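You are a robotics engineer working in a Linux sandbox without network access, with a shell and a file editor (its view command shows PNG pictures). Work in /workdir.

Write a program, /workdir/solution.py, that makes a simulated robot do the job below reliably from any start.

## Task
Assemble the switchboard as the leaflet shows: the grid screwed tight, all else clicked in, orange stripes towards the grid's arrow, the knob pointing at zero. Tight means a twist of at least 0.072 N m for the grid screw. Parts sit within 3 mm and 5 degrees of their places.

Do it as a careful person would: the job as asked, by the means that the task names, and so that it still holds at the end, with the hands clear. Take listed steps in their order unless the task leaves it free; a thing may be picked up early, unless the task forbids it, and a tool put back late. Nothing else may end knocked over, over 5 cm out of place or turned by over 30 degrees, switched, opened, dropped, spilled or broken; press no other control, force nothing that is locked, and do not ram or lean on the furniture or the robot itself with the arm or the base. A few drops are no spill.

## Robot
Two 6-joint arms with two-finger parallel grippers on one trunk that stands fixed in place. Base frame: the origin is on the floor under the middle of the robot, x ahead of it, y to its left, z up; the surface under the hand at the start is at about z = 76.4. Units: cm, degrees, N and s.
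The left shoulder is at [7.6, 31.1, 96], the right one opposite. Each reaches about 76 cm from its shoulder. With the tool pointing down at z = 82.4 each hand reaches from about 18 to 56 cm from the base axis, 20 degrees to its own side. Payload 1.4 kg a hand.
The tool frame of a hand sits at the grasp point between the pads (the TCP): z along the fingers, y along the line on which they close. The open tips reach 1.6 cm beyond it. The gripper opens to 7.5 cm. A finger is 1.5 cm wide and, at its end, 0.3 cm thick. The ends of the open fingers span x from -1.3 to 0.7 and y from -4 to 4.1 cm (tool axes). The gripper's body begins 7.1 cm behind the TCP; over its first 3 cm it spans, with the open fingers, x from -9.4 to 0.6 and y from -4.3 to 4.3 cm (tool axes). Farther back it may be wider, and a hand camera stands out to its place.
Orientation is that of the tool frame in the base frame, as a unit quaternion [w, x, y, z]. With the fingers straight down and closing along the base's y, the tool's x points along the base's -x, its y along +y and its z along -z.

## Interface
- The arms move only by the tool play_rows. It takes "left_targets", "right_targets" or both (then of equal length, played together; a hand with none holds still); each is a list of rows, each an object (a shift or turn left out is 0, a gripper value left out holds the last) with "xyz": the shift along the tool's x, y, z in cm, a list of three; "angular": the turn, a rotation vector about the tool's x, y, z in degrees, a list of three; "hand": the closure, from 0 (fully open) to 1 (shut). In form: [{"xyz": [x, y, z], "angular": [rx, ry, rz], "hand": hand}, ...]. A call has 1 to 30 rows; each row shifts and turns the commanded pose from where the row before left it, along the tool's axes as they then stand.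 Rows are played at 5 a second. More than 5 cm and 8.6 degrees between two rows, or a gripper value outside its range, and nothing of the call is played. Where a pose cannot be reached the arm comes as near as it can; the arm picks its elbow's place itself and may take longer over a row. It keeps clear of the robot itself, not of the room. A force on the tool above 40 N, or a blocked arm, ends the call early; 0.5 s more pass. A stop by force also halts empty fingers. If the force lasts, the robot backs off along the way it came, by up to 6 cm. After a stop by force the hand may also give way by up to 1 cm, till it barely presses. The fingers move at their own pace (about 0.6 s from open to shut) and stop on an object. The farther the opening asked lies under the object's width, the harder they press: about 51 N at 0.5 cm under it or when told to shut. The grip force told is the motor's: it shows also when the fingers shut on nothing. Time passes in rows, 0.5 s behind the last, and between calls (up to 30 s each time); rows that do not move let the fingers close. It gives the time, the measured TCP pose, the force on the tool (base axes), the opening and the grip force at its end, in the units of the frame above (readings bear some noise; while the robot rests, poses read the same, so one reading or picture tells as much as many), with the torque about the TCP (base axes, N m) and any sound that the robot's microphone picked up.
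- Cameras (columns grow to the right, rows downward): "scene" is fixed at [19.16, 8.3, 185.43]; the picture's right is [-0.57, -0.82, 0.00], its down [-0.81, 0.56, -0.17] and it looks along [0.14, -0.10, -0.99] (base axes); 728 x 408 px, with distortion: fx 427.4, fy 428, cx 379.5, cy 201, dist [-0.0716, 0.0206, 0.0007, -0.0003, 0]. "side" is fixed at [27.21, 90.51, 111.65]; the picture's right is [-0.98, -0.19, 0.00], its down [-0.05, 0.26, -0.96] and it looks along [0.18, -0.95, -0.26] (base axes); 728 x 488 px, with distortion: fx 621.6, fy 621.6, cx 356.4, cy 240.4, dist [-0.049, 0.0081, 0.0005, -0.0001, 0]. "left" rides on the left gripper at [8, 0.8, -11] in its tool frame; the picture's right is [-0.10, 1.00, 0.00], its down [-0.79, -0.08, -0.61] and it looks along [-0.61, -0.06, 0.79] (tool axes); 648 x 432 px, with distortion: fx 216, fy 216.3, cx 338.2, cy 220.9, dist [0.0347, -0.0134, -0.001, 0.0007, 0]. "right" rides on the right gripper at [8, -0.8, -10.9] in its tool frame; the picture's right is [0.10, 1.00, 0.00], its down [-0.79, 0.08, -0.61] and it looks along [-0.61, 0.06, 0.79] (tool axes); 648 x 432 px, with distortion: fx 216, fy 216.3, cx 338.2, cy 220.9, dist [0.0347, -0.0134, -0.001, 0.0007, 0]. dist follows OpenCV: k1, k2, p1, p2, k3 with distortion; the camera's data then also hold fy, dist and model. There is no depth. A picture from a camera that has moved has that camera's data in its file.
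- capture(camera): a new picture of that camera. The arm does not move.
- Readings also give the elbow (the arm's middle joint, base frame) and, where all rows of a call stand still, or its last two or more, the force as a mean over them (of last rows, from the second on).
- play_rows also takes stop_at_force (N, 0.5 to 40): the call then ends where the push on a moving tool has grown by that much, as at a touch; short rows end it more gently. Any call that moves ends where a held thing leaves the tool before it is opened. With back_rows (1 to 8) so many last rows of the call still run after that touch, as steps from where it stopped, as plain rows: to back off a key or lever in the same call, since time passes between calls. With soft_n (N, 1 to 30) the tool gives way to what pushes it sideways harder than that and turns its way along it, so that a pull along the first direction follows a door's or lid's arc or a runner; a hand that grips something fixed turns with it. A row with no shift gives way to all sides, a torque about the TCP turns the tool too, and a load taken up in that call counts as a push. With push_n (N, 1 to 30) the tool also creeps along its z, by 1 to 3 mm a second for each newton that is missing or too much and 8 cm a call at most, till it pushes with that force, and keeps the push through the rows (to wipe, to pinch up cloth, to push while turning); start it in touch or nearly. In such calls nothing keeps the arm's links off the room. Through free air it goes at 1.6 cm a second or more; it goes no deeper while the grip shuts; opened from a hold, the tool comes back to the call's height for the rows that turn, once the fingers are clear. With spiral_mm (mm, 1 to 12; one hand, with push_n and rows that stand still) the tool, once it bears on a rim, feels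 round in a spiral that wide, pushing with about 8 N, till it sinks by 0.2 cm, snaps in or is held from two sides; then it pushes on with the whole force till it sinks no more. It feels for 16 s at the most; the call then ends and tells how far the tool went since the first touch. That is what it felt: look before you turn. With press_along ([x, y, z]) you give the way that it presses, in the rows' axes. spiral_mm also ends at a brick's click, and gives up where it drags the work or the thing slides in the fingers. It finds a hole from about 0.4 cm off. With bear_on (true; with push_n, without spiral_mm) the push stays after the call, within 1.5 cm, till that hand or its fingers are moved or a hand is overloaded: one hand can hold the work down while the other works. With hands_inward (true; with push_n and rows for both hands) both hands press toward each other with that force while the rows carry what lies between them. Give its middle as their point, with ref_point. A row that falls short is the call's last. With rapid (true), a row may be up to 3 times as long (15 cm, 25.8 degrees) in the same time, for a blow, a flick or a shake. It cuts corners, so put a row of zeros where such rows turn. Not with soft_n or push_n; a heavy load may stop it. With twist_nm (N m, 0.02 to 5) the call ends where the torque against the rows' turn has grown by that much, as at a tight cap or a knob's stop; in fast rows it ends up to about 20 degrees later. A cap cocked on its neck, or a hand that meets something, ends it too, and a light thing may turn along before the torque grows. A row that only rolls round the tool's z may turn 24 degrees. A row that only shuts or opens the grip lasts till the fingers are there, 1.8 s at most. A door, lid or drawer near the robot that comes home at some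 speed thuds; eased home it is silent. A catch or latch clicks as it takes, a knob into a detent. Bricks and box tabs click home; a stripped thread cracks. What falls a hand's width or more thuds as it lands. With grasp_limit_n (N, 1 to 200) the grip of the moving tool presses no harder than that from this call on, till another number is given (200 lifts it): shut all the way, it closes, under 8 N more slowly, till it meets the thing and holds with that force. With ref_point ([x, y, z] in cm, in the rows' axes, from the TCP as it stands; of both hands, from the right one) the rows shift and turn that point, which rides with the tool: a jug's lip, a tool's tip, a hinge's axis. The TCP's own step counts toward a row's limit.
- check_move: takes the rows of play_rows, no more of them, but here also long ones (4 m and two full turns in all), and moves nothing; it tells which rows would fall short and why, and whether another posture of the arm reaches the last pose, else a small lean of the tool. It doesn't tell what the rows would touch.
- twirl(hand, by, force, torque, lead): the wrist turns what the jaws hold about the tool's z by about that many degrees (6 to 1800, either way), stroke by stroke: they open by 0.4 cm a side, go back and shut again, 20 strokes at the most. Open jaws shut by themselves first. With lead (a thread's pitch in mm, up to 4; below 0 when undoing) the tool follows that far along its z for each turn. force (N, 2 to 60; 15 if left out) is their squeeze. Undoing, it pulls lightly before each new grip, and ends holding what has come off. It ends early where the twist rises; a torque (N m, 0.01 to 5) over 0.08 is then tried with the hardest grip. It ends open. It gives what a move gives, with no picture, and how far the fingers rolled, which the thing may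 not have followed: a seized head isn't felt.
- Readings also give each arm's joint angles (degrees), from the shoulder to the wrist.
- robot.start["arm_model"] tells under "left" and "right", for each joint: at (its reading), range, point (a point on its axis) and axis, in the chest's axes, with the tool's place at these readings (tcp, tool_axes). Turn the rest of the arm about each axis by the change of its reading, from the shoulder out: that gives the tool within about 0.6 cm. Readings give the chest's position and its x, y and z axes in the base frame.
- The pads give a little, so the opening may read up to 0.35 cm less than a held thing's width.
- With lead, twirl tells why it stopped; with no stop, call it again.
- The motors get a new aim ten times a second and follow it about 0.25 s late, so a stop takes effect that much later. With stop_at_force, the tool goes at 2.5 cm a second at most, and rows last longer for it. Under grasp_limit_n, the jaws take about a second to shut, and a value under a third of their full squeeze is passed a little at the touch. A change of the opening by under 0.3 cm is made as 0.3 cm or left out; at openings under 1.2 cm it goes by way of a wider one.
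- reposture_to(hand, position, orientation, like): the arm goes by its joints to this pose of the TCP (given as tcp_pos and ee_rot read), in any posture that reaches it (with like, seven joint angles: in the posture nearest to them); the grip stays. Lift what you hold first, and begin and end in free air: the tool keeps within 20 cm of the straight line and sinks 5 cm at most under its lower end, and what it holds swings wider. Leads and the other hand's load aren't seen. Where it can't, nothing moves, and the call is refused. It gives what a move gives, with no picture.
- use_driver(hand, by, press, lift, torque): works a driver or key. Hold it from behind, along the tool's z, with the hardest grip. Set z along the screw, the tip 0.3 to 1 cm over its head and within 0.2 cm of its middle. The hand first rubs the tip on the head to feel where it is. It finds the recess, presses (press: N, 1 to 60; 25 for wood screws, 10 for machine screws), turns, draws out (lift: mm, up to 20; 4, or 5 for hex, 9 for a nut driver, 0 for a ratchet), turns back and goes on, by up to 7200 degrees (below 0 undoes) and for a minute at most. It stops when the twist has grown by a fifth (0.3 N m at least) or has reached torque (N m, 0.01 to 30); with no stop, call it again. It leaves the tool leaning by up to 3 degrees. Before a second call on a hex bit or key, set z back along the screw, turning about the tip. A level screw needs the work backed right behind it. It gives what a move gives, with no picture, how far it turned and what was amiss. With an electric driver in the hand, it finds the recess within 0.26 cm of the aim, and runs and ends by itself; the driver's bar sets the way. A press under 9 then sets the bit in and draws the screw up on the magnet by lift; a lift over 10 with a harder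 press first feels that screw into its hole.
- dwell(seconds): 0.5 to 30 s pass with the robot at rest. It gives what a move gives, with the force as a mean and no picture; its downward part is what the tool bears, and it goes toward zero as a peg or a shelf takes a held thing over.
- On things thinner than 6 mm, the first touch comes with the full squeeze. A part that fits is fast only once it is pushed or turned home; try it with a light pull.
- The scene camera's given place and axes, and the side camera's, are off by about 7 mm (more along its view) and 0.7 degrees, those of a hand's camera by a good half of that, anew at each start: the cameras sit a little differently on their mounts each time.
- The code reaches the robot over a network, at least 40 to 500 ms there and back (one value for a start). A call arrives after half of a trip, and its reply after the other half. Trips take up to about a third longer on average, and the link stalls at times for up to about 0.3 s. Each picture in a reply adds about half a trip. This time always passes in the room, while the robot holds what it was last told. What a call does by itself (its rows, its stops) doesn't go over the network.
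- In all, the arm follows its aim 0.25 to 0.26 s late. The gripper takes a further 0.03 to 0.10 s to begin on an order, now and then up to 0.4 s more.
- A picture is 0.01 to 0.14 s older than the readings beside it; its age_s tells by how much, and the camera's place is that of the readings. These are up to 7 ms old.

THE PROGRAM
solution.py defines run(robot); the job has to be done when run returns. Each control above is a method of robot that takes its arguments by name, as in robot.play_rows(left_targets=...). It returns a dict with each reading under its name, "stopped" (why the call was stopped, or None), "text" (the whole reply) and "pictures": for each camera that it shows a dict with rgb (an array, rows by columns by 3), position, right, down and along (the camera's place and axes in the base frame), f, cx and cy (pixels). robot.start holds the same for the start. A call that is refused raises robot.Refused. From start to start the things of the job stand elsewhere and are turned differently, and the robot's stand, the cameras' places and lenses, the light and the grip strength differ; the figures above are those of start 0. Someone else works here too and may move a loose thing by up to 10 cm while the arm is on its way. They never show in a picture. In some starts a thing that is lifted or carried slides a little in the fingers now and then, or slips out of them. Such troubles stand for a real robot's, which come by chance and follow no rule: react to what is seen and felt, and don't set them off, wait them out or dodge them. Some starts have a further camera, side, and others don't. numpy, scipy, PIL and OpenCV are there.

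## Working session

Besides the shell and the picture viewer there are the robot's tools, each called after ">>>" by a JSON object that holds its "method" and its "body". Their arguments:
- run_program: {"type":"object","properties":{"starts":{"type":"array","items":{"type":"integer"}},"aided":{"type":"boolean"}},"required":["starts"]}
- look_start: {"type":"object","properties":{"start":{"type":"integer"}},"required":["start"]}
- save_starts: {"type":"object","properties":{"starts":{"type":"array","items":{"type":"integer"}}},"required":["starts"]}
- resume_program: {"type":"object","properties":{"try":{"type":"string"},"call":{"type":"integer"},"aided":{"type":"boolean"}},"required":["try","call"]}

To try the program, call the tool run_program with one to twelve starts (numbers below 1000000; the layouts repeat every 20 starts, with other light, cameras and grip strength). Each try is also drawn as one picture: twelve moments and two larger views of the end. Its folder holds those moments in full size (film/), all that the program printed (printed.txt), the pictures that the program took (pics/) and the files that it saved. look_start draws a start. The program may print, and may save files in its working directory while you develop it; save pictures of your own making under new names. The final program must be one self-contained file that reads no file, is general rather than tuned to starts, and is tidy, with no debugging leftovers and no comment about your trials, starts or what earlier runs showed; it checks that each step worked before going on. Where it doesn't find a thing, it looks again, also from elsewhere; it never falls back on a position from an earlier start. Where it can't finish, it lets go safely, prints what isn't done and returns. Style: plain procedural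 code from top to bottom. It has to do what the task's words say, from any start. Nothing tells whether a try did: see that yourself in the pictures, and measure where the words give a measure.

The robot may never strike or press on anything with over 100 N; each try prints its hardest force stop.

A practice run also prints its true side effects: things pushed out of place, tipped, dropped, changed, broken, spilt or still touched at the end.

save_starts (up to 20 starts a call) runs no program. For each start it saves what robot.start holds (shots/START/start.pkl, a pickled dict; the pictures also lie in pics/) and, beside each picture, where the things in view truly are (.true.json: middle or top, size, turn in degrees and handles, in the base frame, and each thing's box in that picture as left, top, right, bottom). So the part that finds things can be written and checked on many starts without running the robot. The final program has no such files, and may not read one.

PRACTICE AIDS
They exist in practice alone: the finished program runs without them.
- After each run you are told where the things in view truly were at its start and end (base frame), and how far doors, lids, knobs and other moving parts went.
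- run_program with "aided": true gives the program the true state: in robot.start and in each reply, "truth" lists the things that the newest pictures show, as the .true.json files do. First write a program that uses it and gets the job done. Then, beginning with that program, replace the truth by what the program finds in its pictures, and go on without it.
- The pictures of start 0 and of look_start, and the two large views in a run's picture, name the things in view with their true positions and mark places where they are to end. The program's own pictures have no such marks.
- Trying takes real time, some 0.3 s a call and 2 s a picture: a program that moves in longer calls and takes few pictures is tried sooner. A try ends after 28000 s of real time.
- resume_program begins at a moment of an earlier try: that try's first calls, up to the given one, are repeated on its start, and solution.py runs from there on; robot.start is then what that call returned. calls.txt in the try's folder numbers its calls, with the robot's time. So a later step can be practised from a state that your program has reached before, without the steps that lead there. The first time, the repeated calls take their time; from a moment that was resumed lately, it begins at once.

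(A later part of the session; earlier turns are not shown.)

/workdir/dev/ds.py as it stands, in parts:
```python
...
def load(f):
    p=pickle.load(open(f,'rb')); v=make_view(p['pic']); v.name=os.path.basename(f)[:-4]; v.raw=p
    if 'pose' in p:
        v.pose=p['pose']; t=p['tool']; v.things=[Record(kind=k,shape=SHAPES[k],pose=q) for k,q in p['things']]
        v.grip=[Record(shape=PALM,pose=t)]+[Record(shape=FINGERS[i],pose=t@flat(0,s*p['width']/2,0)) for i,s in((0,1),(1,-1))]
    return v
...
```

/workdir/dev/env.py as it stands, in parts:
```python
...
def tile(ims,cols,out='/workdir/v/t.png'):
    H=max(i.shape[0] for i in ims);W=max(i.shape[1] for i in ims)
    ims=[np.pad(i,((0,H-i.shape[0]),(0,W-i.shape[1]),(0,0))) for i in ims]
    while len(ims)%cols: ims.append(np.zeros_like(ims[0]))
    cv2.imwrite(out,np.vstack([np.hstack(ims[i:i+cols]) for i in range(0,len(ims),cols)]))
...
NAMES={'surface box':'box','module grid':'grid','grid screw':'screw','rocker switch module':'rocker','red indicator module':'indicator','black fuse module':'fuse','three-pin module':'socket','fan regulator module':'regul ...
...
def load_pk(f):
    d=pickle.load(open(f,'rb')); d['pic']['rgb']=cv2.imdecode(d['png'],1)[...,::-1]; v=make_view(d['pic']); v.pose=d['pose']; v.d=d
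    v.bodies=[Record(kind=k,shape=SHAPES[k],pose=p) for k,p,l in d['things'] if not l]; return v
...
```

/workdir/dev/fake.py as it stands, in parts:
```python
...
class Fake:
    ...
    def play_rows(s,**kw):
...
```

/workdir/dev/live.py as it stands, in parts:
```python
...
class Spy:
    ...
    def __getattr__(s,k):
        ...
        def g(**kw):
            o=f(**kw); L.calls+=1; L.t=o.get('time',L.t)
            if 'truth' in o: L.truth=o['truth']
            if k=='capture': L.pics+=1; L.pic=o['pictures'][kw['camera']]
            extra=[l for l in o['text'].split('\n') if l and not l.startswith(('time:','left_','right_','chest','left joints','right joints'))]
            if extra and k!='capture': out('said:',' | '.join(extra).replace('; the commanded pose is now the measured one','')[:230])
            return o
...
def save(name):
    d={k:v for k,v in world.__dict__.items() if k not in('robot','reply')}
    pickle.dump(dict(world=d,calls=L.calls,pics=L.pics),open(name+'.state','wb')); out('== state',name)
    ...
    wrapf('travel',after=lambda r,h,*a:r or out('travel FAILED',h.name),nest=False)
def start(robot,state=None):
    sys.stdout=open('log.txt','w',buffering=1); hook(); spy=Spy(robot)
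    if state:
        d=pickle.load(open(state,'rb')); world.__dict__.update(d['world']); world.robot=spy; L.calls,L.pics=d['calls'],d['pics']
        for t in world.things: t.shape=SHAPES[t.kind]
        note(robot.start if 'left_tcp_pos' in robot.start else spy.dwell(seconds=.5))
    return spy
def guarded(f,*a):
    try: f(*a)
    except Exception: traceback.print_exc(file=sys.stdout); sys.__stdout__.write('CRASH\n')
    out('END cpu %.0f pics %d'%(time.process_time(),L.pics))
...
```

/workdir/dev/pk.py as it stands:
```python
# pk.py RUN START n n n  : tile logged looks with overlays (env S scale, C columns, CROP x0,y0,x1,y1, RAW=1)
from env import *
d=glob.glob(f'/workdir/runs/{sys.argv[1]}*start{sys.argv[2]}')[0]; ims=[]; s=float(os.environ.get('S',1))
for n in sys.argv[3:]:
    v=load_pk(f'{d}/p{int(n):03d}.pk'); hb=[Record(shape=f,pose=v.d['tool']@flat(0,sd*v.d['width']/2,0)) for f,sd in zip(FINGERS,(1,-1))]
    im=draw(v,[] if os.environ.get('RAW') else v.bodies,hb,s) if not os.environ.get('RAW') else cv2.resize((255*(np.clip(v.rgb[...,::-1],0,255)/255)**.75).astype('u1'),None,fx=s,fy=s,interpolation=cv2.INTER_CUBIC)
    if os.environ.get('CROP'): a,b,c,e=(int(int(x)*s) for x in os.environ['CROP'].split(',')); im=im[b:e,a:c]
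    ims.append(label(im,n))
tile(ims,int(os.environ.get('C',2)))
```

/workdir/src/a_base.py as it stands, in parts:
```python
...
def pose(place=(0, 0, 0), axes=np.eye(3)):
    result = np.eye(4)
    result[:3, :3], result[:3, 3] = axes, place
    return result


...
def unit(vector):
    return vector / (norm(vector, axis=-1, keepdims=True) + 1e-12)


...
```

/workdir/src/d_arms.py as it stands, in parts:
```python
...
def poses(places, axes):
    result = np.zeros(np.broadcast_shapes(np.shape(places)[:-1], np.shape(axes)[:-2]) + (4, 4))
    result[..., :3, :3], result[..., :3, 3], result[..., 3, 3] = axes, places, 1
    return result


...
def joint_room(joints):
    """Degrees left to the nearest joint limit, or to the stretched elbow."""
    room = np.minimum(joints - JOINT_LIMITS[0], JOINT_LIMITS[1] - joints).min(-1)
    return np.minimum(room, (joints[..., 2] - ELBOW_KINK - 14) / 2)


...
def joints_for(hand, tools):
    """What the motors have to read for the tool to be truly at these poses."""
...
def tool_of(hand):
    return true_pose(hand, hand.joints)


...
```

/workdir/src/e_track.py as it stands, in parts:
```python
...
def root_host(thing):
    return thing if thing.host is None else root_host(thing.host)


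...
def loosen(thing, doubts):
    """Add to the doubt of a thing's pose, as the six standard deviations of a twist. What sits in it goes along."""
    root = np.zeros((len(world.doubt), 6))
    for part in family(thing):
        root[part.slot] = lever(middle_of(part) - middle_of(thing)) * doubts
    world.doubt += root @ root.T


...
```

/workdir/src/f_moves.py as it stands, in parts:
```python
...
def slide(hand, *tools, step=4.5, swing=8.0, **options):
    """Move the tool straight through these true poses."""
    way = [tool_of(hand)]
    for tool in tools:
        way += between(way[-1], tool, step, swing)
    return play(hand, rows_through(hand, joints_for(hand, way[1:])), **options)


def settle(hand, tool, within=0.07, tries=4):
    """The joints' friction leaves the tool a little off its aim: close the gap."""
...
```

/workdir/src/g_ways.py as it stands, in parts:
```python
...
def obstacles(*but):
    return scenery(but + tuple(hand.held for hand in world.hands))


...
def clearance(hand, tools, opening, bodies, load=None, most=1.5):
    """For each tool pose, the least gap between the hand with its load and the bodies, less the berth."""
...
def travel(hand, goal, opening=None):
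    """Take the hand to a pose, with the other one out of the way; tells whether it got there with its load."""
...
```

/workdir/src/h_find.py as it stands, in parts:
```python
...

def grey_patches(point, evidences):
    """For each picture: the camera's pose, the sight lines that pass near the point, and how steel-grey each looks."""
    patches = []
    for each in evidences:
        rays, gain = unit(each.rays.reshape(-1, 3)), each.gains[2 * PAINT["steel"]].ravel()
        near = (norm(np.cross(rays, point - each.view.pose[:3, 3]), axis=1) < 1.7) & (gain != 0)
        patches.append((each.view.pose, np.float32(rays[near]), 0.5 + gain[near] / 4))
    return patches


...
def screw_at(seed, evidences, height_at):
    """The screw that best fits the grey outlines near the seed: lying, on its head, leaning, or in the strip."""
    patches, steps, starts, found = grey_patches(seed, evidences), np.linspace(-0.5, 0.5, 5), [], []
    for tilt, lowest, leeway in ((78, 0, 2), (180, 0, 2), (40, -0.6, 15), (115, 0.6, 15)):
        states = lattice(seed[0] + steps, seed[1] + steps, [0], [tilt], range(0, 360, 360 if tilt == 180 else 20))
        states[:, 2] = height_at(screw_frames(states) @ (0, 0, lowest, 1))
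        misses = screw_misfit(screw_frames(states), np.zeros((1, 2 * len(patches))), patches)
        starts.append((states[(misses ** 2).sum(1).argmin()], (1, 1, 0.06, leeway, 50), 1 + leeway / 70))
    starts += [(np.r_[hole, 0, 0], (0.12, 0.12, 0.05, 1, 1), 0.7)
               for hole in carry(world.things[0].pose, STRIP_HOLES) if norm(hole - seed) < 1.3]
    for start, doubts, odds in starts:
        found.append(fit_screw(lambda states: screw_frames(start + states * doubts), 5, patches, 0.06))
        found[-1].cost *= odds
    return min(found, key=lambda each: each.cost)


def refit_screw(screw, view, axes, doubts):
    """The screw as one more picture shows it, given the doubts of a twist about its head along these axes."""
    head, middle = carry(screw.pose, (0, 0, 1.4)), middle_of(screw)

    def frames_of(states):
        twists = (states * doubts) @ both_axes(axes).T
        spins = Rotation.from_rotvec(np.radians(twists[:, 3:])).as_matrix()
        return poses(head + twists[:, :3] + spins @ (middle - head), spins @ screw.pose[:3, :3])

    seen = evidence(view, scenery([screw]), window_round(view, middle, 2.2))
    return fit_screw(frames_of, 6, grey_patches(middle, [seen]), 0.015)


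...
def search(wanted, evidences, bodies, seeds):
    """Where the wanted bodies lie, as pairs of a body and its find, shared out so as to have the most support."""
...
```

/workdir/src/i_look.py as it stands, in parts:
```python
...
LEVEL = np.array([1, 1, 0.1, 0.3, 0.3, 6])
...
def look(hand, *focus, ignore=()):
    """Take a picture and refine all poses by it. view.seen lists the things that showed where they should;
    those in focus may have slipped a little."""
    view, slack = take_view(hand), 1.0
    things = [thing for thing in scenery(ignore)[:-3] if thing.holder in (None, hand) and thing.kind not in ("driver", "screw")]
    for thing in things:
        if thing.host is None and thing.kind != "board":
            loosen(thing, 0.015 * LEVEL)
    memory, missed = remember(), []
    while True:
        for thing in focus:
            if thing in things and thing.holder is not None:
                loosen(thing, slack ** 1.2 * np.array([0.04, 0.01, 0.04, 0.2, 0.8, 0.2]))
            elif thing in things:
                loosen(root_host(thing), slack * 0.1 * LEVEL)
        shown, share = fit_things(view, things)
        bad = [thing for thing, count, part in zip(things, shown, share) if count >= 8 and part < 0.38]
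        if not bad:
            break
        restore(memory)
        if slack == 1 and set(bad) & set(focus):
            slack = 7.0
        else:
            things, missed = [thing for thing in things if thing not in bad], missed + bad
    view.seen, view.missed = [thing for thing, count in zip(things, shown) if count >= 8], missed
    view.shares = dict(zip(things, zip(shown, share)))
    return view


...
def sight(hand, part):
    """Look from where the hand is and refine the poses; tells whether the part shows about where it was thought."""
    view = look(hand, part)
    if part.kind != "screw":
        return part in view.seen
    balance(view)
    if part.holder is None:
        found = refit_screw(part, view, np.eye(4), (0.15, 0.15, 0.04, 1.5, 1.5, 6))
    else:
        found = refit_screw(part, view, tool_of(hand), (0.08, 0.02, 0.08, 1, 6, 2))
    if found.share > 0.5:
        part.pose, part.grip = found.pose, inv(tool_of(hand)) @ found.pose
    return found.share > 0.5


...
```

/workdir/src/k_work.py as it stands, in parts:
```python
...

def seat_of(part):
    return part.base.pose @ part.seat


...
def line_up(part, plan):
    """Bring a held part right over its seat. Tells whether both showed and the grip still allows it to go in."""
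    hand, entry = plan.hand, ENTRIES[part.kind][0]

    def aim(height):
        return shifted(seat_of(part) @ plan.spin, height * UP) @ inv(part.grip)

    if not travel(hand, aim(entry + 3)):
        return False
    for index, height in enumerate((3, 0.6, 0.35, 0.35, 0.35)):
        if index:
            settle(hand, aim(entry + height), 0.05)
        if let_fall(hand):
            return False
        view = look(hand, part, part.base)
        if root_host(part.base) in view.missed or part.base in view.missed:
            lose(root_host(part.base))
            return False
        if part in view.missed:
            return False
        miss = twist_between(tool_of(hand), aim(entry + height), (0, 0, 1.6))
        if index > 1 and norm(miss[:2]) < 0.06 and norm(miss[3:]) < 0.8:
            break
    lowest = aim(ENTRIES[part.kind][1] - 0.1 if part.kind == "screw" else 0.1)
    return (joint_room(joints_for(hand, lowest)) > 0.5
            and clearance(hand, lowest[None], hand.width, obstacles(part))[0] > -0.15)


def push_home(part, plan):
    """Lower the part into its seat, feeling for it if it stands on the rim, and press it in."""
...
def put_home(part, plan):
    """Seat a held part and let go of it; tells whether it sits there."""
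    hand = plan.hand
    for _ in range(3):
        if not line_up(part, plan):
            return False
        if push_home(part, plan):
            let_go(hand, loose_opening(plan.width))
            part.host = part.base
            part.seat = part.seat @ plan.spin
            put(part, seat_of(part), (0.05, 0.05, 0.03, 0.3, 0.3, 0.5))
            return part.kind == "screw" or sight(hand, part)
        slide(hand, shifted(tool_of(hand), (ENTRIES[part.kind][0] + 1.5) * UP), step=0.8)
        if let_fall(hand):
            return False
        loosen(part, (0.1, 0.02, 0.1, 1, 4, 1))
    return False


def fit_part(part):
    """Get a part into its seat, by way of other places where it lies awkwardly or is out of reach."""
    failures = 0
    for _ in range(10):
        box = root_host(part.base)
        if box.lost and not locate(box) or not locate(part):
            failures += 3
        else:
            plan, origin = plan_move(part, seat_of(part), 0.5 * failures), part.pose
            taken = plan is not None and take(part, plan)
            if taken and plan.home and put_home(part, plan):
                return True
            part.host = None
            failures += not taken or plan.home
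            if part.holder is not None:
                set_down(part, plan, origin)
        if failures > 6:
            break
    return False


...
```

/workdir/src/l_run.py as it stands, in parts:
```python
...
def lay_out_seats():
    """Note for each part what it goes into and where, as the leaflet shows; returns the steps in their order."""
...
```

View /workdir/v/t.png

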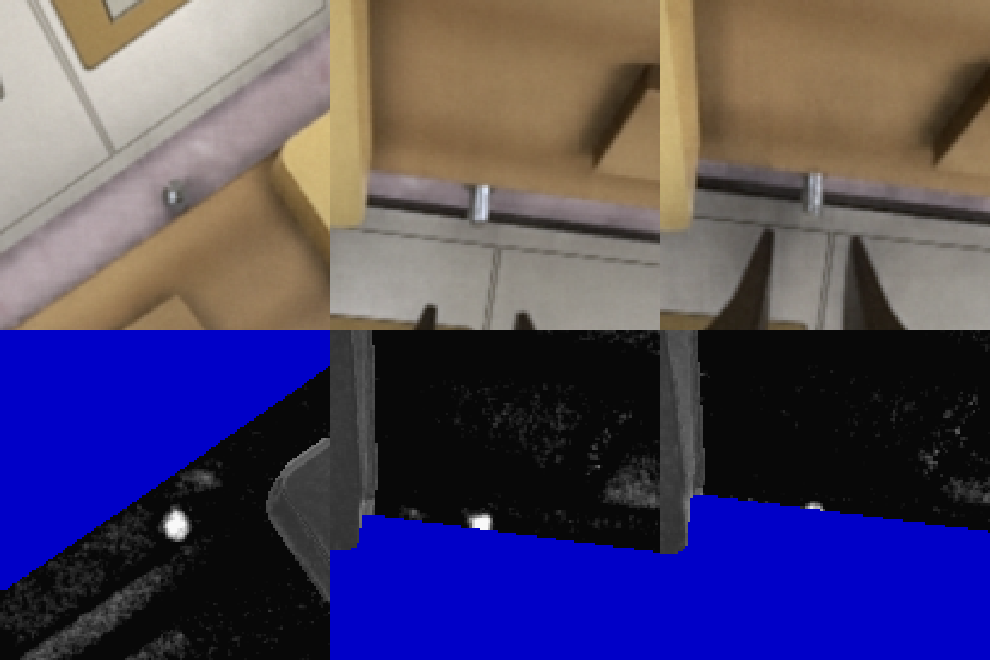

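```bash
cd /workdir/dev && V=1 ../lg 018 | sed -n 12,24p | cut -c1-120; S=1.7 C=1 python pk.py 018 3 37; sed -n 80,92p ../runs/018_start3/calls.txt | tr '\n' ';'
```

```text
 122 c59 inspect True grid[52.0, 26.9, 78.8] yaw 0 tilt 0 TRUE d[0.01 0.09 -0.1] yaw 0 tilt 0
 122 c59 plan left HOME cost 1.0 tilt 6 hold 6 w1.3 open 2.9 pad [0.15 1.35] away [0. 0. 3.5]
 125 c61 . p31 l box:9/0.9 gri:437/0.8
 127 c63 . p32 l box:15/0.9 gri:554/0.8
 135 c69 . p33 l box:15/0.8 gri:617/0.9
 135 c69 take True w 1.31 g 51.1 slip [0.09 0. 0.1 -0.04 -0.01 -0.06] TRUE d[0.03 -0.01 -0.15] yaw 0 tilt 0
 138 c71 . p34 l box:97/0.7 gri:608/0.9
 143 c76 . p35 l box:48/0.9 gri:611/0.9
 148 c81 . p36 l box:48/0.9 gri:610/0.8
 153 c86 . p37 l box:46/0.9 gri:611/0.9
 153 c86 line_up True off [0.02 0.04 0.91 -0.09 -0.12 0.06] TRUE d[0.09 0.07 0.05] yaw 0 tilt 1
 158 c88 press 4 False F [-1.01 0.6 2.87] w 1.29 h 0.32
 175 c89 said: the left tool went since the first touch: [-0.66, -0.35, -0.46]
80 148.1 s play_rows;81 148.4 s capture;82 150.1 s play_rows;83 151.1 s play_rows;84 152.1 s play_rows;85 153.1 s play_rows;86 153.5 s capture;87 155.3 s play_rows;88 157.7 s play_rows;89 175.0 s play_rows;90 176.3 s play_rows;91 177.9 s play_rows;92 178.2 s capture;
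```

View /workdir/v/t.png

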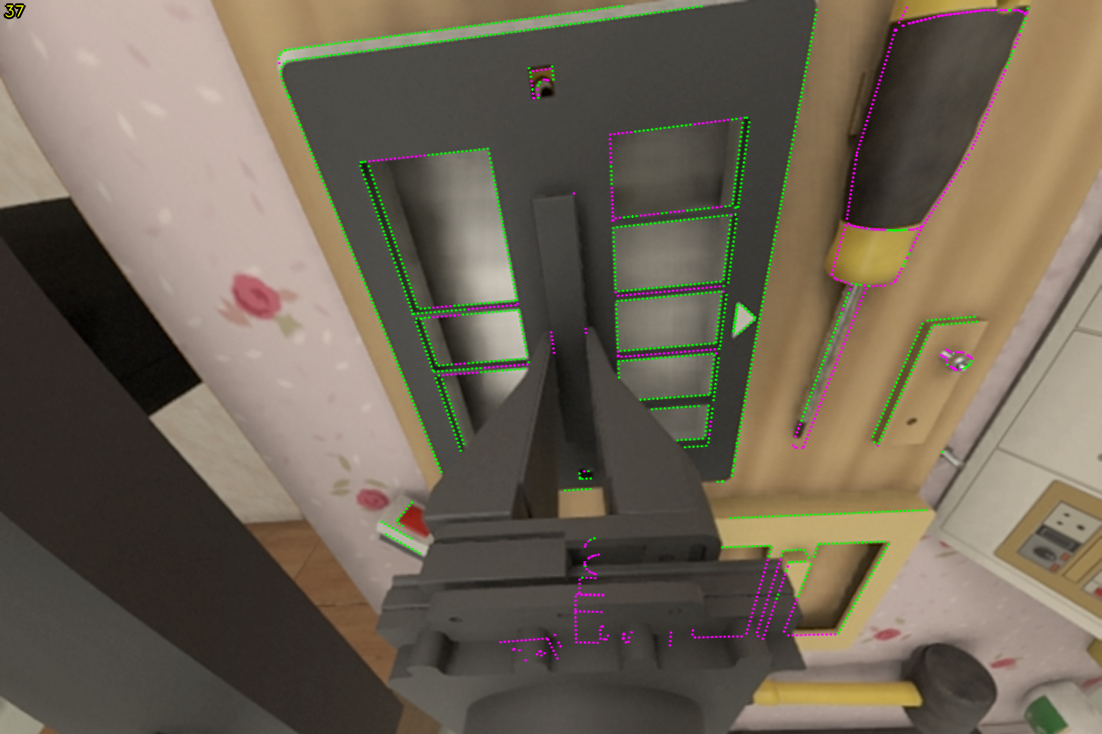

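```bash
cd /workdir && cat > dev/ed.py <<'E'
def sub(f,a,b,n=1):
    f='/workdir/src/'+f if '/' not in f else f
    s=open(f).read(); assert s.count(a)>=1,(f,a); open(f,'w').write(s.replace(a,b,n))
def func(f,name,new):
    import re
    f='/workdir/src/'+f; s=open(f).read(); m=re.search(r'^def %s\(.*?(?=^\n\n|\Z)'%name,s,re.S|re.M); assert m,name
    open(f,'w').write(s[:m.start()]+new.strip('\n')+'\n'+s[m.end():])
E
cat > fn <<'E'
#!/bin/bash
for n in "$@"; do awk -v n="$n" '$0 ~ "^def "n"\\(" {p=1; print; next} p && /^[^ ]/ {exit} p' <(cat /workdir/src/*.py) | cat -s; done
E
chmod +x fn; cd dev; python - <<'E'
from ed import *
func('h_find.py','grey_patches','''
def grey_patches(point, evidences, leeway):
    """For each picture: the camera's pose, the sight lines that pass near the point unhindered,
    and how steel-grey each looks."""
    patches = []
    for each in evidences:
        rays, gain = unit(each.rays.reshape(-1, 3)), each.gains[2 * PAINT["steel"]].ravel()
        line, free = point - each.view.pose[:3, 3], (each.depth * norm(each.rays, axis=-1)).ravel()
        near = (norm(np.cross(rays, line), axis=1) < 1.7) & (gain != 0) & (free > norm(line) - leeway)
        patches.append((each.view.pose, np.float32(rays[near]), 0.5 + gain[near] / 4))
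    return patches
''')
sub('h_find.py','grey_patches(seed, evidences)','grey_patches(seed, evidences, 1.2)')
sub('h_find.py','grey_patches(middle, [seen])','grey_patches(middle, [seen], 0.55)')
sub('i_look.py','''    if found.share > 0.5:
        part.pose, part.grip = found.pose, inv(tool_of(hand)) @ found.pose
    return found.share > 0.5''','''    hidden = found.covered < 30
    if found.share > 0.5 and not hidden:
        part.pose, part.grip = found.pose, inv(tool_of(hand)) @ found.pose
    return found.share > 0.5 or hidden''')
sub('i_look.py','''                loosen(root_host(thing), slack * 0.1 * LEVEL)''','''                loosen(root_host(thing), (slack - 0.9) * 0.1 * LEVEL)''')
sub('k_work.py','''    if not travel(hand, aim(entry + 3)):
        return False
''','''    aside = unit(aim(0)[:3, 0] * (1, 1, 0)) * (part.shape.radius > 6)
    outlooks = poses(aim(entry + 3)[:3, 3] - np.outer((5, 2.5, 0), aside), aim(0)[:3, :3])
    handy = (joint_room(joints_for(hand, outlooks)) > 2) & (clearance(hand, outlooks, hand.width, obstacles(), part) > 0.8)
    if not travel(hand, outlooks[np.argmax(handy | [0, 0, 1])]):
        return False
''')
sub('k_work.py','''        if index:
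            settle(hand, aim(entry + height), 0.05)''','''        if index == 1:
            slide(hand, aim(entry + 2), aim(entry + height))
        if index:
            settle(hand, aim(entry + height), 0.05, 3)''')
sub('k_work.py','''        if push_home(part, plan):
''','''        seated = push_home(part, plan)
        loosen(root_host(part.base), 0.15 * LEVEL)
        if seated:
''')
E
cat > /workdir/solution.py <<'E'
import sys; sys.path.insert(0,'/workdir/dev')
from live import *
def go(spy):
    P=lay_out_seats()
    for p in P[:3]:
        if not env.fit_part(p): return
    save('screws')
def run(robot): guarded(go,start(robot,'/workdir/runs/018_start3/found.state'))
E
sed -i 's/failures > 6/failures > MOST_FAILURES/; s/^def seat_of/MOST_FAILURES = 6\n\n\ndef seat_of/' /workdir/src/k_work.py; sed -i 's/^def start(robot,state=None):/env.MOST_FAILURES=2\ndef start(robot,state=None):/' live.py
```

```text
(no output)
```

>>> {"method": "resume_program", "body": {"try": "018_start3", "call": 54, "aided": true}}

```text
start 3: the program ran to its end; ended at 411 s after 179 calls; force stops 5, the hardest at 40 N; side effects: none; picture: runs/019_start3/film.png
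truly, at the start (base frame, cm): surface box middle [39.5, 2.0, 79.1], turned -90.0 degrees; module grid middle [53.0, 26.5, 78.8], turned -90.0 degrees; grid screw middle [58.5, -2.8, 78.1], turned -90.0 degrees; grid screw middle [62.7, -11.0, 77.2], turned -62.0 degrees; rocker switch module middle [38.0, 17.0, 79.0], turned -90.0 degrees; rocker switch module middle [38.0, 22.8, 79.0], turned -90.0 degrees; rocker switch module middle [38.0, 28.6, 79.0], turned -90.0 degrees; rocker switch module middle [38.0, 34.4, 79.0], turned -90.0 degrees; red indicator module middle [26.5, -14.4, 78.2], turned 180.0 degrees; black fuse module middle [31.3, -21.6, 78.5], turned 144.0 degrees; three-pin module middle [32.6, -29.6, 78.7], turned -84.0 degrees; fan regulator module middle [39.5, -25.4, 79.1], turned -95.0 degrees; regulator knob middle [39.8, -18.9, 78.1], turned -14.0 degrees; face plate middle [53.5, -23.5, 78.7], turned -90.0 degrees; switchboard kit board middle [45.0, 2.0, 77.2], turned -90.0 degrees; cross screwdriver middle [52.5, 1.9, 78.8], turned -90.0 degrees
truly, at the end (base frame, cm): surface box middle [39.9, 2.7, 79.1], turned -90.0 degrees; module grid middle [39.9, 2.6, 81.1], turned -90.0 degrees; grid screw middle [39.9, -5.1, 81.0], turned 156.0 degrees; grid screw middle [39.6, 10.9, 81.7], turned 123.0 degrees; rocker switch module middle [38.0, 17.5, 79.0], turned -89.0 degrees; rocker switch module middle [37.9, 23.4, 79.0], turned -89.0 degrees; rocker switch module middle [37.9, 29.2, 79.0], turned -90.0 degrees; rocker switch module middle [37.8, 35.0, 79.0], turned -89.0 degrees; red indicator module middle [26.5, -14.1, 78.2], turned -179.0 degrees; black fuse module middle [31.4, -21.2, 78.5], turned 144.0 degrees; three-pin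 module middle [32.7, -29.0, 78.7], turned -84.0 degrees; fan regulator module middle [39.6, -24.8, 79.1], turned -94.0 degrees; regulator knob middle [39.8, -18.4, 78.1], turned -14.0 degrees; face plate middle [53.5, -23.0, 78.7], turned -90.0 degrees; switchboard kit board middle [44.9, 2.9, 77.2], turned -90.0 degrees; cross screwdriver middle [50.9, 3.5, 78.9], turned -103.0 degrees
truly, parts that move: right tool box catch turns from 0 (shut) to 100 (open) degrees: 0 at the start, 0 to 0 on the way, 0 at the end
```

```bash
cd /workdir && ./lg 019
```

```text
 0 c54 == state 54grid
 0 c54 FIT grid
 115 c57 . p29 l box:0/0.0
 117 c59 inspect True grid[52.0, 26.9, 78.8] yaw 0 tilt 0 TRUE d[0.01 0.09 -0.11] yaw 0 tilt 0
 117 c59 plan left HOME cost 1.0 tilt 6 hold 6 w1.3 open 2.9 pad [0.15 1.35] away [0. 0. 3.5]
 131 c70 . p33 l gri:622/0.4 MISSED box rocker rocker rocker rocker
 131 c70 take True w 1.31 g 51.3 slip [0.47 0.01 0.13 0.18 0.89 0.45] TRUE d[-0.05 -1.6 -0.2] yaw -1 tilt 1
 135 c72 . p34 l box:70/0.4 gri:603/0.4
 140 c77 . p35 l box:79/0.8 gri:600/0.8 MISSED indicator
 153 c89 line_up True off [0.08 -0. 0.87 -0.04 -0.1 -0.06] TRUE d[0.02 0.01 0.09] yaw 0 tilt 0
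 158 c91 press 4 False F [0.07 -0.59 3.3] w 1.29 h 0.01
 160 c94 . p39 l box:214/1.0 gri:392/0.8 MISSED indicator
 160 c94 put_home True off [0.08 0.02 0.01 -0.01 0. -0.14] TRUE d[0.02 -0.02 0.05] yaw 0 tilt 0
 160 c94 FIT grid -> True cpu 8
 160 c94 == state 94screw
 160 c94 FIT screw
 170 c97 . p40 r boa:80/0.4 box:104/0.8 MISSED plate
 174 c99 . p41 r boa:162/0.5 box:0/0.0 MISSED knob fuse socket regulator
 174 c99 inspect True screw[61.9, -10.5, 77.2] yaw -161 tilt 179 TRUE d[0.03 -0.19 0.05] yaw 28 tilt 180
 174 c99 plan right stage cost 7.5 tilt 39 hold 140 w0.3 open 1.2 pad [0.15 1.35] away [0. 0. 3.5] rest [33.1 -12.58 77.48] 78
 186 c103 . p42 r box:0/0.0 pla:172/0.4
 186 c103 refit 0.57 cov 47 [0.13 0.22 0.02 -0.23 -0.27 0.09]
 188 c106 . p43 r box:0/0.0 pla:236/0.4
 188 c106 refit 0.10 cov 3 [-0.06 -0.04 -0.01 -0.03 0.06 -0.]
 195 c112 . p44 r box:0/0.0 pla:177/0.5
 195 c112 refit 0.00 cov 0 [0. 0. 0. 0. 0. 0.]
 195 c112 take True w 0.25 g 50.7 slip [0.22 -0. -0.09 -0. 0.7 -0.] TRUE d[0.08 -0.21 0.16] yaw 28 tilt 179
 201 c114 refit 0.41 cov 10 [0.1 -0.1 0.03 3.57 3.2 0.25]
 208 c119 set_down screw[32.6, -12.0, 77.6] yaw -48 tilt 78
 210 c121 . p46 r box:215/0.9 ind:109/0.5
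 213 c123 inspect True screw[32.9, -12.6, 77.6] yaw 140 tilt 78 TRUE d[0.06 -0.05 0.13] yaw -47 tilt 78
 213 c123 plan left HOME cost 1.8 tilt 50 hold 28 w0.8 open 2.4 pad [0.52 1.42] away [0. 0. 3.5]
 226 c127 . p48 l boa:80/0.4 box:163/0.8 ind:175/0.5
 226 c127 refit 0.81 cov 105 [0.02 -0.08 0.03 -0.49 -0.53 -1.36]
 229 c130 . p49 l box:81/0.5 ind:162/0.5 MISSED grid
 229 c130 refit 0.80 cov 96 [0.13 -0.03 0.06 -0.06 -0.22 6.91]
 236 c136 . p50 l box:141/0.8 ind:189/0.5 MISSED board
 236 c136 refit 0.67 cov 71 [-0. 0. 0.02 2.33 3.39 -0.01]
 236 c136 take True w 0.8 g 51.1 slip [-0.08 0. -0.01 -0. 4.27 -0.] TRUE d[-0.23 0.09 0.1] yaw -50 tilt 78
 242 c138 . p51 l box:144/1.0 gri:228/0.8 roc:62/0.4 MISSED rocker rocker rocker
 248 c143 . p52 l box:171/1.0 gri:310/0.8 roc:51/0.4 MISSED rocker rocker rocker
 252 c147 . p53 l box:179/1.0 gri:307/0.8 roc:77/0.4 MISSED rocker rocker rocker
 256 c151 . p54 l box:168/1.0 gri:307/0.8 roc:57/0.4 roc:76/0.4 MISSED rocker rocker
 261 c155 . p55 l box:177/1.0 gri:334/0.8 roc:52/0.4 roc:75/0.4 MISSED rocker rocker
 261 c155 line_up True off [-0.08 0.32 0.99 0.35 -0.06 0.37] TRUE d[-0.12 -0.02 0.42] yaw -150 tilt 12
 266 c157 press 4 False F [-1.2 -0.15 3.81] w 0.78 h 0.28
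 269 c159 put_home True off [0. 0. 0. 0. -0. -0.] TRUE d[-0.3 0.5 0.7] yaw -148 tilt 0
 269 c159 FIT screw -> True cpu 25
 269 c159 == state 159screw
 269 c159 FIT screw
 272 c161 . p56 l boa:56/0.5 box:187/0.9
 281 c164 . p57 r boa:111/0.5 box:0/0.0
 281 c164 inspect True screw[57.7, -1.5, 78.6] yaw 129 tilt 22 TRUE d[-0.24 -0.18 -0.45] yaw -4 tilt 16
 281 c164 plan left HOME cost 1.9 tilt 30 hold 8 w0.8 open 2.4 pad [0.1 1.08] away [0. 0. 3.5]
 296 c169 refit 0.85 cov 114 [-0.14 0.13 -0.02 -1.49 0.97 -10.46]
 300 c171 said: stops so far: 1, the hardest at 40 N | stopped in row 1 (left hand): the force on the tool passed its limit at 40 N (the readings are from after the stop)
 300 c172 . p59 l MISSED board box grid knob fuse
 300 c172 refit 0.68 cov 24 [0.31 0.08 0.01 -0.05 0.05 -0.42]
 302 c173 said: stops so far: 1, the hardest at 40 N
 303 c174 said: stops so far: 1, the hardest at 40 N
 304 c175 said: stops so far: 1, the hardest at 40 N
 305 c176 said: stops so far: 1, the hardest at 40 N
 307 c177 said: stops so far: 2, the hardest at 40 N | stopped in row 5 (left hand): the force on the tool passed its limit at 40 N (the readings are from after the stop)
 307 c178 . p60 l reg:64/0.5 MISSED board box grid plate knob fuse
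 307 c178 refit 0.33 cov 81 [0.11 -0.16 0.32 -7.58 -4.14 0.42]
 307 c178 take True w 0.74 g 50.8 slip [-0.01 0. -0.21 0. -0.05 -0.] TRUE d[-0.32 -0.7 0.61] yaw -109 tilt 122
 309 c179 said: stops so far: 3, the hardest at 40 N | stopped in row 3 (left hand): the force on the tool passed its limit at 40 N (the readings are from after the stop)
 311 c180 said: left hand out of reach, approached as far as the arm can: row 4 (row 4: the arm can't take that pose from this posture; short by 0.8 cm and 2.0 degrees) | stops so far: 4, the hardest at 40 N | stopped in
 313 c181 said: stops so far: 5, the hardest at 40 N | stopped in row 3 (left hand): the force on the tool passed its limit at 40 N (the readings are from after the stop)
 313 c181 travel FAILED left
 313 c181 line_up False off [11.82 9.36 0.74 -11.53 -6.11 -102.42] TRUE d[0.32 -1.1 0.45] yaw -101 tilt 109
 313 c181 put_home False off [11.82 9.36 0.74 -0.79 13.97 121.67] TRUE d[0.32 -1.1 0.45] yaw -101 tilt 109
 317 c182 said: stops so far: 6, the hardest at 40 N | stopped in row 13 (left hand): the arm was blocked
 318 c183 said: stops so far: 6, the hardest at 40 N
 318 c184 . p61 l box:152/0.9 MISSED board
 318 c184 refit 0.49 cov 61 [-0.02 -0.02 0.1 -0.68 0.6 -0.24]
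 321 c185 said: stops so far: 6, the hardest at 40 N
 322 c186 said: stops so far: 6, the hardest at 40 N
 323 c187 said: stops so far: 6, the hardest at 40 N
 325 c188 said: stops so far: 6, the hardest at 40 N
 325 c188 set_down screw[40.1, -10.5, 77.7] yaw 156 tilt 78
 329 c189 said: stops so far: 6, the hardest at 40 N
 332 c190 said: stops so far: 6, the hardest at 40 N
 337 c192 said: stops so far: 6, the hardest at 40 N
 337 c193 . p63 r box:247/1.0 pla:248/0.5
 337 c193 inspect True screw[41.3, -11.1, 78.1] yaw -112 tilt 177 TRUE d[0.33 -0.27 -0.35] yaw -15 tilt 78
 337 c193 plan right stage cost 7.5 tilt 39 hold 144 w0.3 open 2.0 pad [0.4 1.22] away [0. 0. 3.5] rest [31.31 -11.24 77.49] 78
 350 c194 said: stops so far: 6, the hardest at 40 N
 351 c195 said: stops so far: 6, the hardest at 40 N
 351 c196 . p64 r box:130/0.8 gri:130/0.5
 351 c196 refit 0.50 cov 146 [0.37 0.37 0.03 -0.44 -0.35 -0.52]
 353 c197 said: stops so far: 6, the hardest at 40 N
 353 c198 . p65 r box:112/0.7 kno:142/0.5
 353 c198 refit 0.48 cov 158 [0.18 0.17 -0.02 -0.54 0.2 -0.12]
 355 c199 said: stops so far: 6, the hardest at 40 N
 355 c199 take False w 1.9 g 0.0
 359 c200 said: stops so far: 6, the hardest at 40 N
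 362 c202 said: stops so far: 6, the hardest at 40 N
 362 c203 . p67 r boa:167/0.5 box:192/1.0
 362 c203 inspect True screw[41.7, -11.3, 77.6] yaw 161 tilt 77 TRUE d[-0.08 -0.07 0.12] yaw -15 tilt 78
 362 c203 plan left HOME cost 2.1 tilt 49 hold 28 w0.8 open 2.4 pad [0.52 1.42] away [0. 0. 3.5]
 370 c204 said: stops so far: 6, the hardest at 40 N
 374 c205 said: stops so far: 6, the hardest at 40 N
 375 c206 said: stops so far: 6, the hardest at 40 N
 375 c207 . p68 l box:139/0.8 MISSED board
 375 c207 refit 0.62 cov 102 [0.11 -0.16 0.03 -0.14 -0.3 -2.37]
 378 c208 said: stops so far: 6, the hardest at 40 N
 378 c209 refit 0.87 cov 93 [0.07 -0.07 0.04 -0.08 -0.33 3.1]
 380 c210 said: stops so far: 6, the hardest at 40 N
 381 c211 said: stops so far: 6, the hardest at 40 N
 382 c212 said: stops so far: 6, the hardest at 40 N
 383 c213 said: stops so far: 6, the hardest at 40 N
 385 c214 said: stops so far: 6, the hardest at 40 N
 385 c215 . p70 l box:144/0.7 MISSED board
 385 c215 refit 0.64 cov 64 [0.01 0. 0.02 0.23 0.61 -0.05]
 385 c215 take True w 0.78 g 50.1 slip [-0.19 0. 0.09 0.03 0.24 0.06] TRUE d[-0.21 0. 0.13] yaw -21 tilt 78
 392 c216 said: stops so far: 6, the hardest at 40 N
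 394 c218 said: stops so far: 6, the hardest at 40 N
 395 c219 said: stops so far: 6, the hardest at 40 N
 396 c220 said: stops so far: 6, the hardest at 40 N
 397 c221 said: stops so far: 6, the hardest at 40 N
 399 c223 said: stops so far: 6, the hardest at 40 N
 400 c224 said: stops so far: 6, the hardest at 40 N
 401 c225 said: stops so far: 6, the hardest at 40 N
 403 c227 said: stops so far: 6, the hardest at 40 N
 404 c228 said: stops so far: 6, the hardest at 40 N
 404 c229 line_up True off [0. -0.02 1.03 0.13 -0.18 0.02] TRUE d[0.01 0.03 0.38] yaw -131 tilt 6
 406 c230 said: stops so far: 6, the hardest at 40 N
 408 c231 said: stops so far: 6, the hardest at 40 N
 408 c231 press 4 False F [-0.82 0.74 3.15] w 0.76 h -0.06
 410 c232 said: stops so far: 6, the hardest at 40 N
 411 c233 said: stops so far: 6, the hardest at 40 N
 411 c233 put_home True off [-0. -0. 0. -0. 0. -0.] TRUE d[-0.09 0. 0.01] yaw -114 tilt 0
 411 c233 FIT screw -> True cpu 54
 411 c233 == state screws
 411 c233 END cpu 54 pics 74
```

```bash
cd /workdir/dev && sed -i "s/'left joints','right joints'))\]/'left joints','right joints','stops so far'))]/" live.py && sed -i 's/hb=\[Record(shape=f/hb=[Record(shape=PALM,pose=v.d["tool"])]+[Record(shape=f/' pk.py && S=0.9 C=2 python pk.py 019 3 32 33 34 35; python - <<'E'
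from env import *
for n in (32,33,34,35,36):
    v=load_pk(f'/workdir/runs/019_start3/p{n:03d}.pk'); print(n,[t['centre'] for t in v.d['truth'] if t['name']=='module grid'],v.d['tool'][:3,3].round(2),[p[:3,3].round(2) for k,p,l in v.d['things'] if k in('grid','box')])
E
```

```text
32 [[53.0, 26.5, 78.8]] [52.07 26.63 81.83] [array([38.61,  2.41, 77.4 ]), array([52.  , 26.91, 78.17])]
33 [[53.0, 25.6, 81.8]] [52.1  26.43 83.66] [array([38.61,  2.41, 77.4 ]), array([52.1 , 27.18, 81.25])]
34 [[39.6, 1.1, 84.5]] [38.79  1.59 86.39] [array([38.62,  2.4 , 77.4 ]), array([38.79,  2.45, 83.96])]
35 [[39.5, 1.1, 82.2]] [38.7   1.54 83.99] [array([38.67,  2.65, 77.41]), array([38.7 ,  1.3 , 81.56])]
36 [[39.4, 2.5, 81.8]] [38.6   3.   83.67] [array([38.68,  2.7 , 77.39]), array([38.59,  2.76, 81.23])]
```

View /workdir/v/t.png

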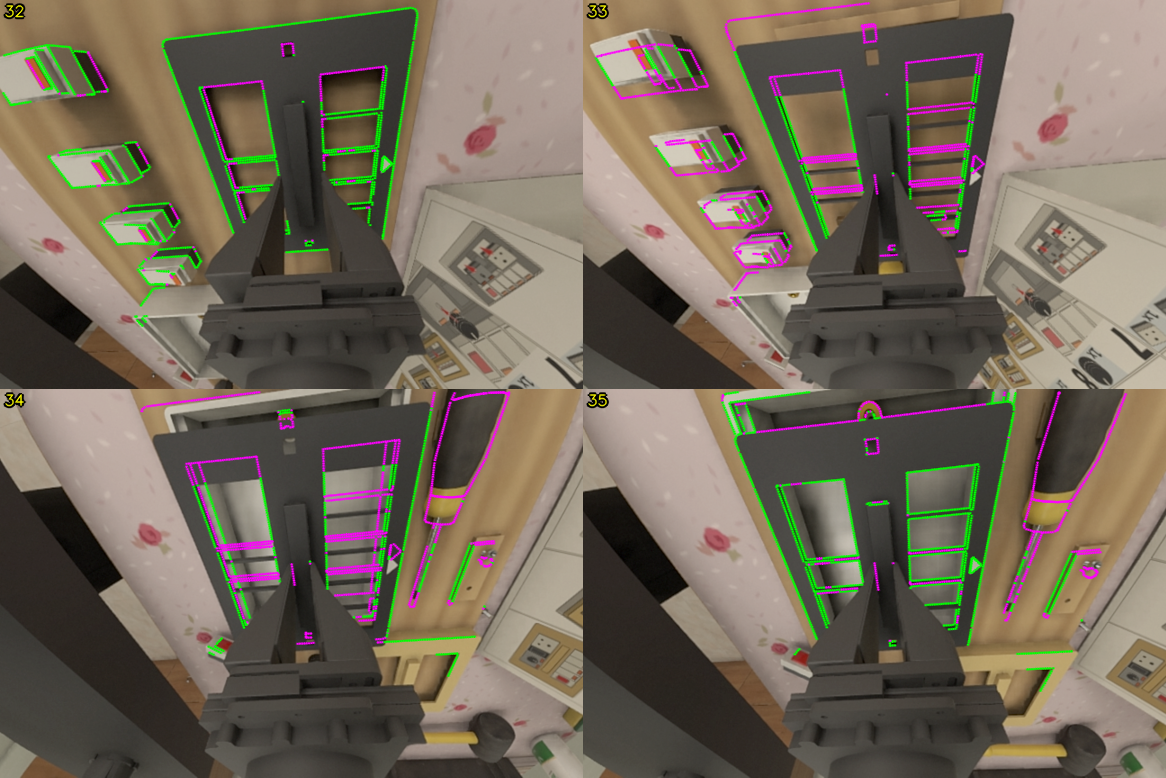

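```bash
cd /workdir/dev && S=0.8 C=2 python pk.py 019 3 55 57 58 59; ls ../runs/019_start3/film | tr '\n' ' '; python - <<'E'
from env import *
for n in (58,59):
    v=load_pk(f'/workdir/runs/019_start3/p{n:03d}.pk'); t=v.d['tool']; print(n,t[:3].round(2).tolist(),v.pose[:3,3].round(1),np.round(v.d['joints'][0]))
E
```

```text
00_101s.png 01_117s.png 02_131s.png 03_155s.png 04_174s.png 05_194s.png 06_220s.png 07_245s.png 08_278s.png 09_329s.png 10_370s.png 11_411s.png 58 [[-0.54, 0.78, 0.32, 57.11], [0.67, 0.63, -0.39, -0.8], [-0.51, 0.0, -0.86, 83.9]] [50.2  9.2 89.2] [-30.  69.  30.  48.  11.  18.]
59 [[-0.47, 0.87, 0.17, 55.88], [0.75, 0.49, -0.44, -0.12], [-0.47, -0.08, -0.88, 80.34]] [51.3 10.9 86. ] [-28.  75.  25.  53.  19.  27.]
```

View /workdir/v/t.png

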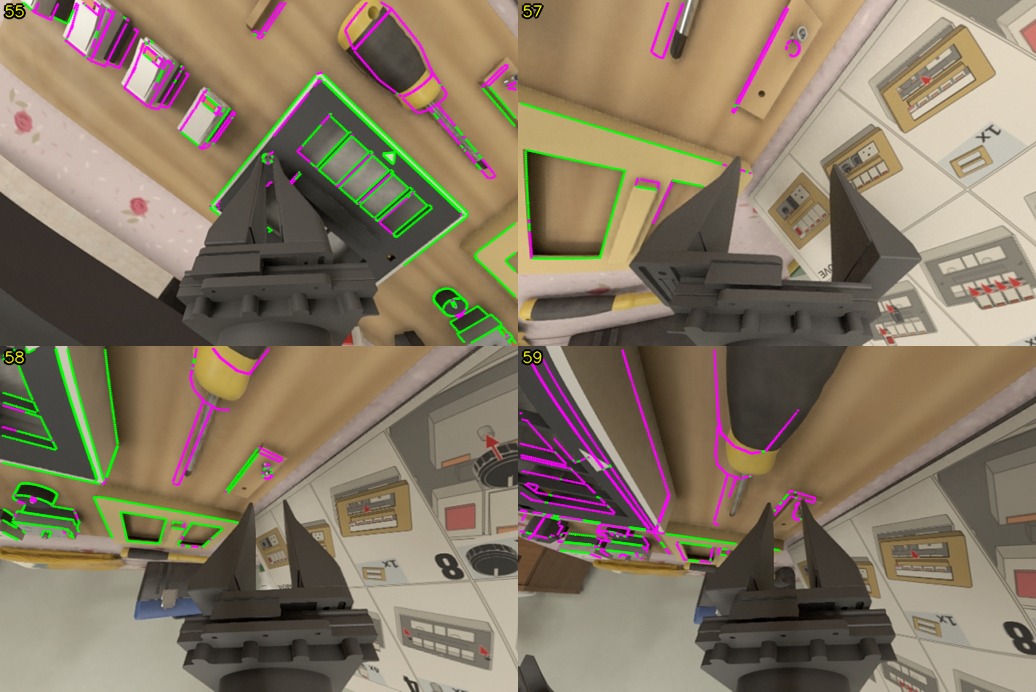

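```bash
cd /workdir && sed -n 168,173p runs/019_start3/calls.txt; cat > solution.py <<'E'
import numpy as np, cv2
def run(robot):
    def shot(n):
        for c in ('scene','side'):
            try: cv2.imwrite(f'x{n}{c}.png',np.asarray(robot.capture(camera=c)['pictures'][c]['rgb'])[...,::-1])
            except Exception as e: print(c,'no')
    r=robot.dwell(seconds=.5); shot(0)
    from scipy.spatial.transform import Rotation as R
    for k in range(6):
        M=R.from_quat(np.roll(r['left_ee_rot'],-1)).as_matrix()
        r=robot.play_rows(left_targets=[dict(xyz=(-0.5*M[2]).tolist())])
        print(r['left_tcp_pos'],r['left_ft_force'],r['left_torque'],r['left_joint angles'],r['stopped'])
        if r['stopped']: break
    shot(1)
E
```

```text
168 296.4 s play_rows
169 296.8 s capture
170 298.5 s play_rows
171 299.5 s play_rows
172 299.8 s capture
173 301.8 s play_rows
```

>>> {"method": "resume_program", "body": {"try": "019_start3", "call": 169}}

```text
start 3: the program ran to its end; ended at 307 s after 11 calls; force stops 0; side effects: none; picture: runs/020_start3/film.png
truly, at the start (base frame, cm): surface box middle [39.5, 2.0, 79.1], turned -90.0 degrees; module grid middle [53.0, 26.5, 78.8], turned -90.0 degrees; grid screw middle [58.5, -2.8, 78.1], turned -90.0 degrees; grid screw middle [62.7, -11.0, 77.2], turned -62.0 degrees; rocker switch module middle [38.0, 17.0, 79.0], turned -90.0 degrees; rocker switch module middle [38.0, 22.8, 79.0], turned -90.0 degrees; rocker switch module middle [38.0, 28.6, 79.0], turned -90.0 degrees; rocker switch module middle [38.0, 34.4, 79.0], turned -90.0 degrees; red indicator module middle [26.5, -14.4, 78.2], turned 180.0 degrees; black fuse module middle [31.3, -21.6, 78.5], turned 144.0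 degrees; three-pin module middle [32.6, -29.6, 78.7], turned -84.0 degrees; fan regulator module middle [39.5, -25.4, 79.1], turned -95.0 degrees; regulator knob middle [39.8, -18.9, 78.1], turned -14.0 degrees; face plate middle [53.5, -23.5, 78.7], turned -90.0 degrees; switchboard kit board middle [45.0, 2.0, 77.2], turned -90.0 degrees; cross screwdriver middle [52.5, 1.9, 78.8], turned -90.0 degrees
truly, at the end (base frame, cm): surface box middle [39.7, 2.6, 79.1], turned -90.0 degrees; module grid middle [39.8, 2.6, 81.1], turned -90.0 degrees; grid screw middle [58.4, -1.7, 78.1], turned -94.0 degrees; grid screw middle [39.5, 10.9, 81.7], turned 122.0 degrees; rocker switch module middle [38.0, 17.5, 79.0], turned -89.0 degrees; rocker switch module middle [37.9, 23.4, 79.0], turned -89.0 degrees; rocker switch module middle [37.9, 29.2, 79.0], turned -90.0 degrees; rocker switch module middle [37.8, 35.0, 79.0], turned -89.0 degrees; red indicator module middle [26.5, -14.1, 78.2], turned -179.0 degrees; black fuse module middle [31.4, -21.2, 78.5], turned 144.0 degrees; three-pin module middle [32.7, -29.0, 78.7], turned -84.0 degrees; fan regulator module middle [39.6, -24.8, 79.1], turned -94.0 degrees; regulator knob middle [39.8, -18.4, 78.1], turned -14.0 degrees; face plate middle [53.5, -23.0, 78.7], turned -90.0 degrees; cross screwdriver middle [52.4, 2.7, 78.8], turned -88.0 degrees; switchboard kit board middle [44.9, 2.9, 77.2], turned -90.0 degrees
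truly, parts that move: right tool box catch turns from 0 (shut) to 100 (open) degrees: 0 at the start, 0 to 0 on the way, 0 at the end
[58.0, -2.22, 84.19] [1.9, -1.2, -0.6] [0.0, 0.04, 0.0] [29.9, 69.6, 0.0, 30.9, 47.4, 78.6, -18.1] None
[58.13, -2.35, 83.96] [-1.5, 2.1, -0.9] [0.03, 0.02, -0.06] [30.0, 69.9, 0.0, 30.9, 46.8, 78.7, -18.0] None
[58.02, -2.22, 83.11] [2.6, -2.3, -0.6] [0.01, 0.02, -0.01] [30.0, 69.8, 0.0, 32.7, 45.5, 78.6, -18.0] None
[58.0, -2.29, 82.71] [-1.4, 0.7, 0.1] [0.01, 0.03, 0.0] [30.0, 69.5, 0.0, 34.3, 44.0, 78.6, -18.0] None
[58.15, -2.4, 82.39] [1.5, 0.0, 0.4] [0.01, 0.01, -0.01] [30.0, 69.8, 0.0, 34.6, 43.0, 78.7, -18.0] None
[58.19, -2.36, 81.8] [-2.8, 1.3, 0.1] [-0.02, 0.0, -0.03] [30.0, 70.0, 0.0, 35.4, 42.1, 78.6, -18.0] None
```

```bash
cd /workdir/dev && cat > tl.py <<'E'
# tl.py RUN START name.. : when did things truly move
from env import *
d=glob.glob(f'/workdir/runs/{sys.argv[1]}*start{sys.argv[2]}')[0]; last={}
for f in sorted(glob.glob(d+'/p*.pk')):
    T=pickle.load(open(f,'rb'))['truth']; o=[]
    for t in T:
        k=NAMES.get(t['name'],'driver' if 'driver' in t['name'] else None)
        if k in sys.argv[3:]:
            v=(*t['centre'],t['yaw'],t['tilt']); L=last.setdefault(k,[])
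            if not any(np.abs(np.subtract(v[:3],w[:3])).max()<.11 and abs(v[3]-w[3])<1.1 and abs(v[4]-w[4])<2 for w in L): L.append(v); o.append(f'{k}{v}')
    if o: print(f[-7:-3],*o)
E
python tl.py 019 3 board box driver plate | head -12; python - <<'E'
from env import *
tile([cv2.imread(f'/workdir/runs/020_start3/x{n}{c}.png')[:400,:728] for n,c in ((1,'scene'),(1,'side')) if os.path.exists(f'/workdir/runs/020_start3/x{n}{c}.png')],1)
E
```

```text
p029 box(39.5, 2.0, 79.1, -90.0, 0) plate(53.5, -23.5, 78.7, -90.0, 0) driver(52.5, 1.9, 78.8, -90.0, 1) board(45.0, 2.0, 77.2, -90.0, 0)
p033 box(39.5, 2.5, 79.1, -90.0, 0) plate(53.5, -23.0, 78.7, -90.0, 0) driver(52.4, 2.7, 78.8, -89.0, 1) board(44.9, 2.9, 77.2, -90.0, 0)
p056 box(39.7, 2.6, 79.1, -90.0, 0)
p061 driver(50.9, 3.5, 78.9, -103.0, 2)
```

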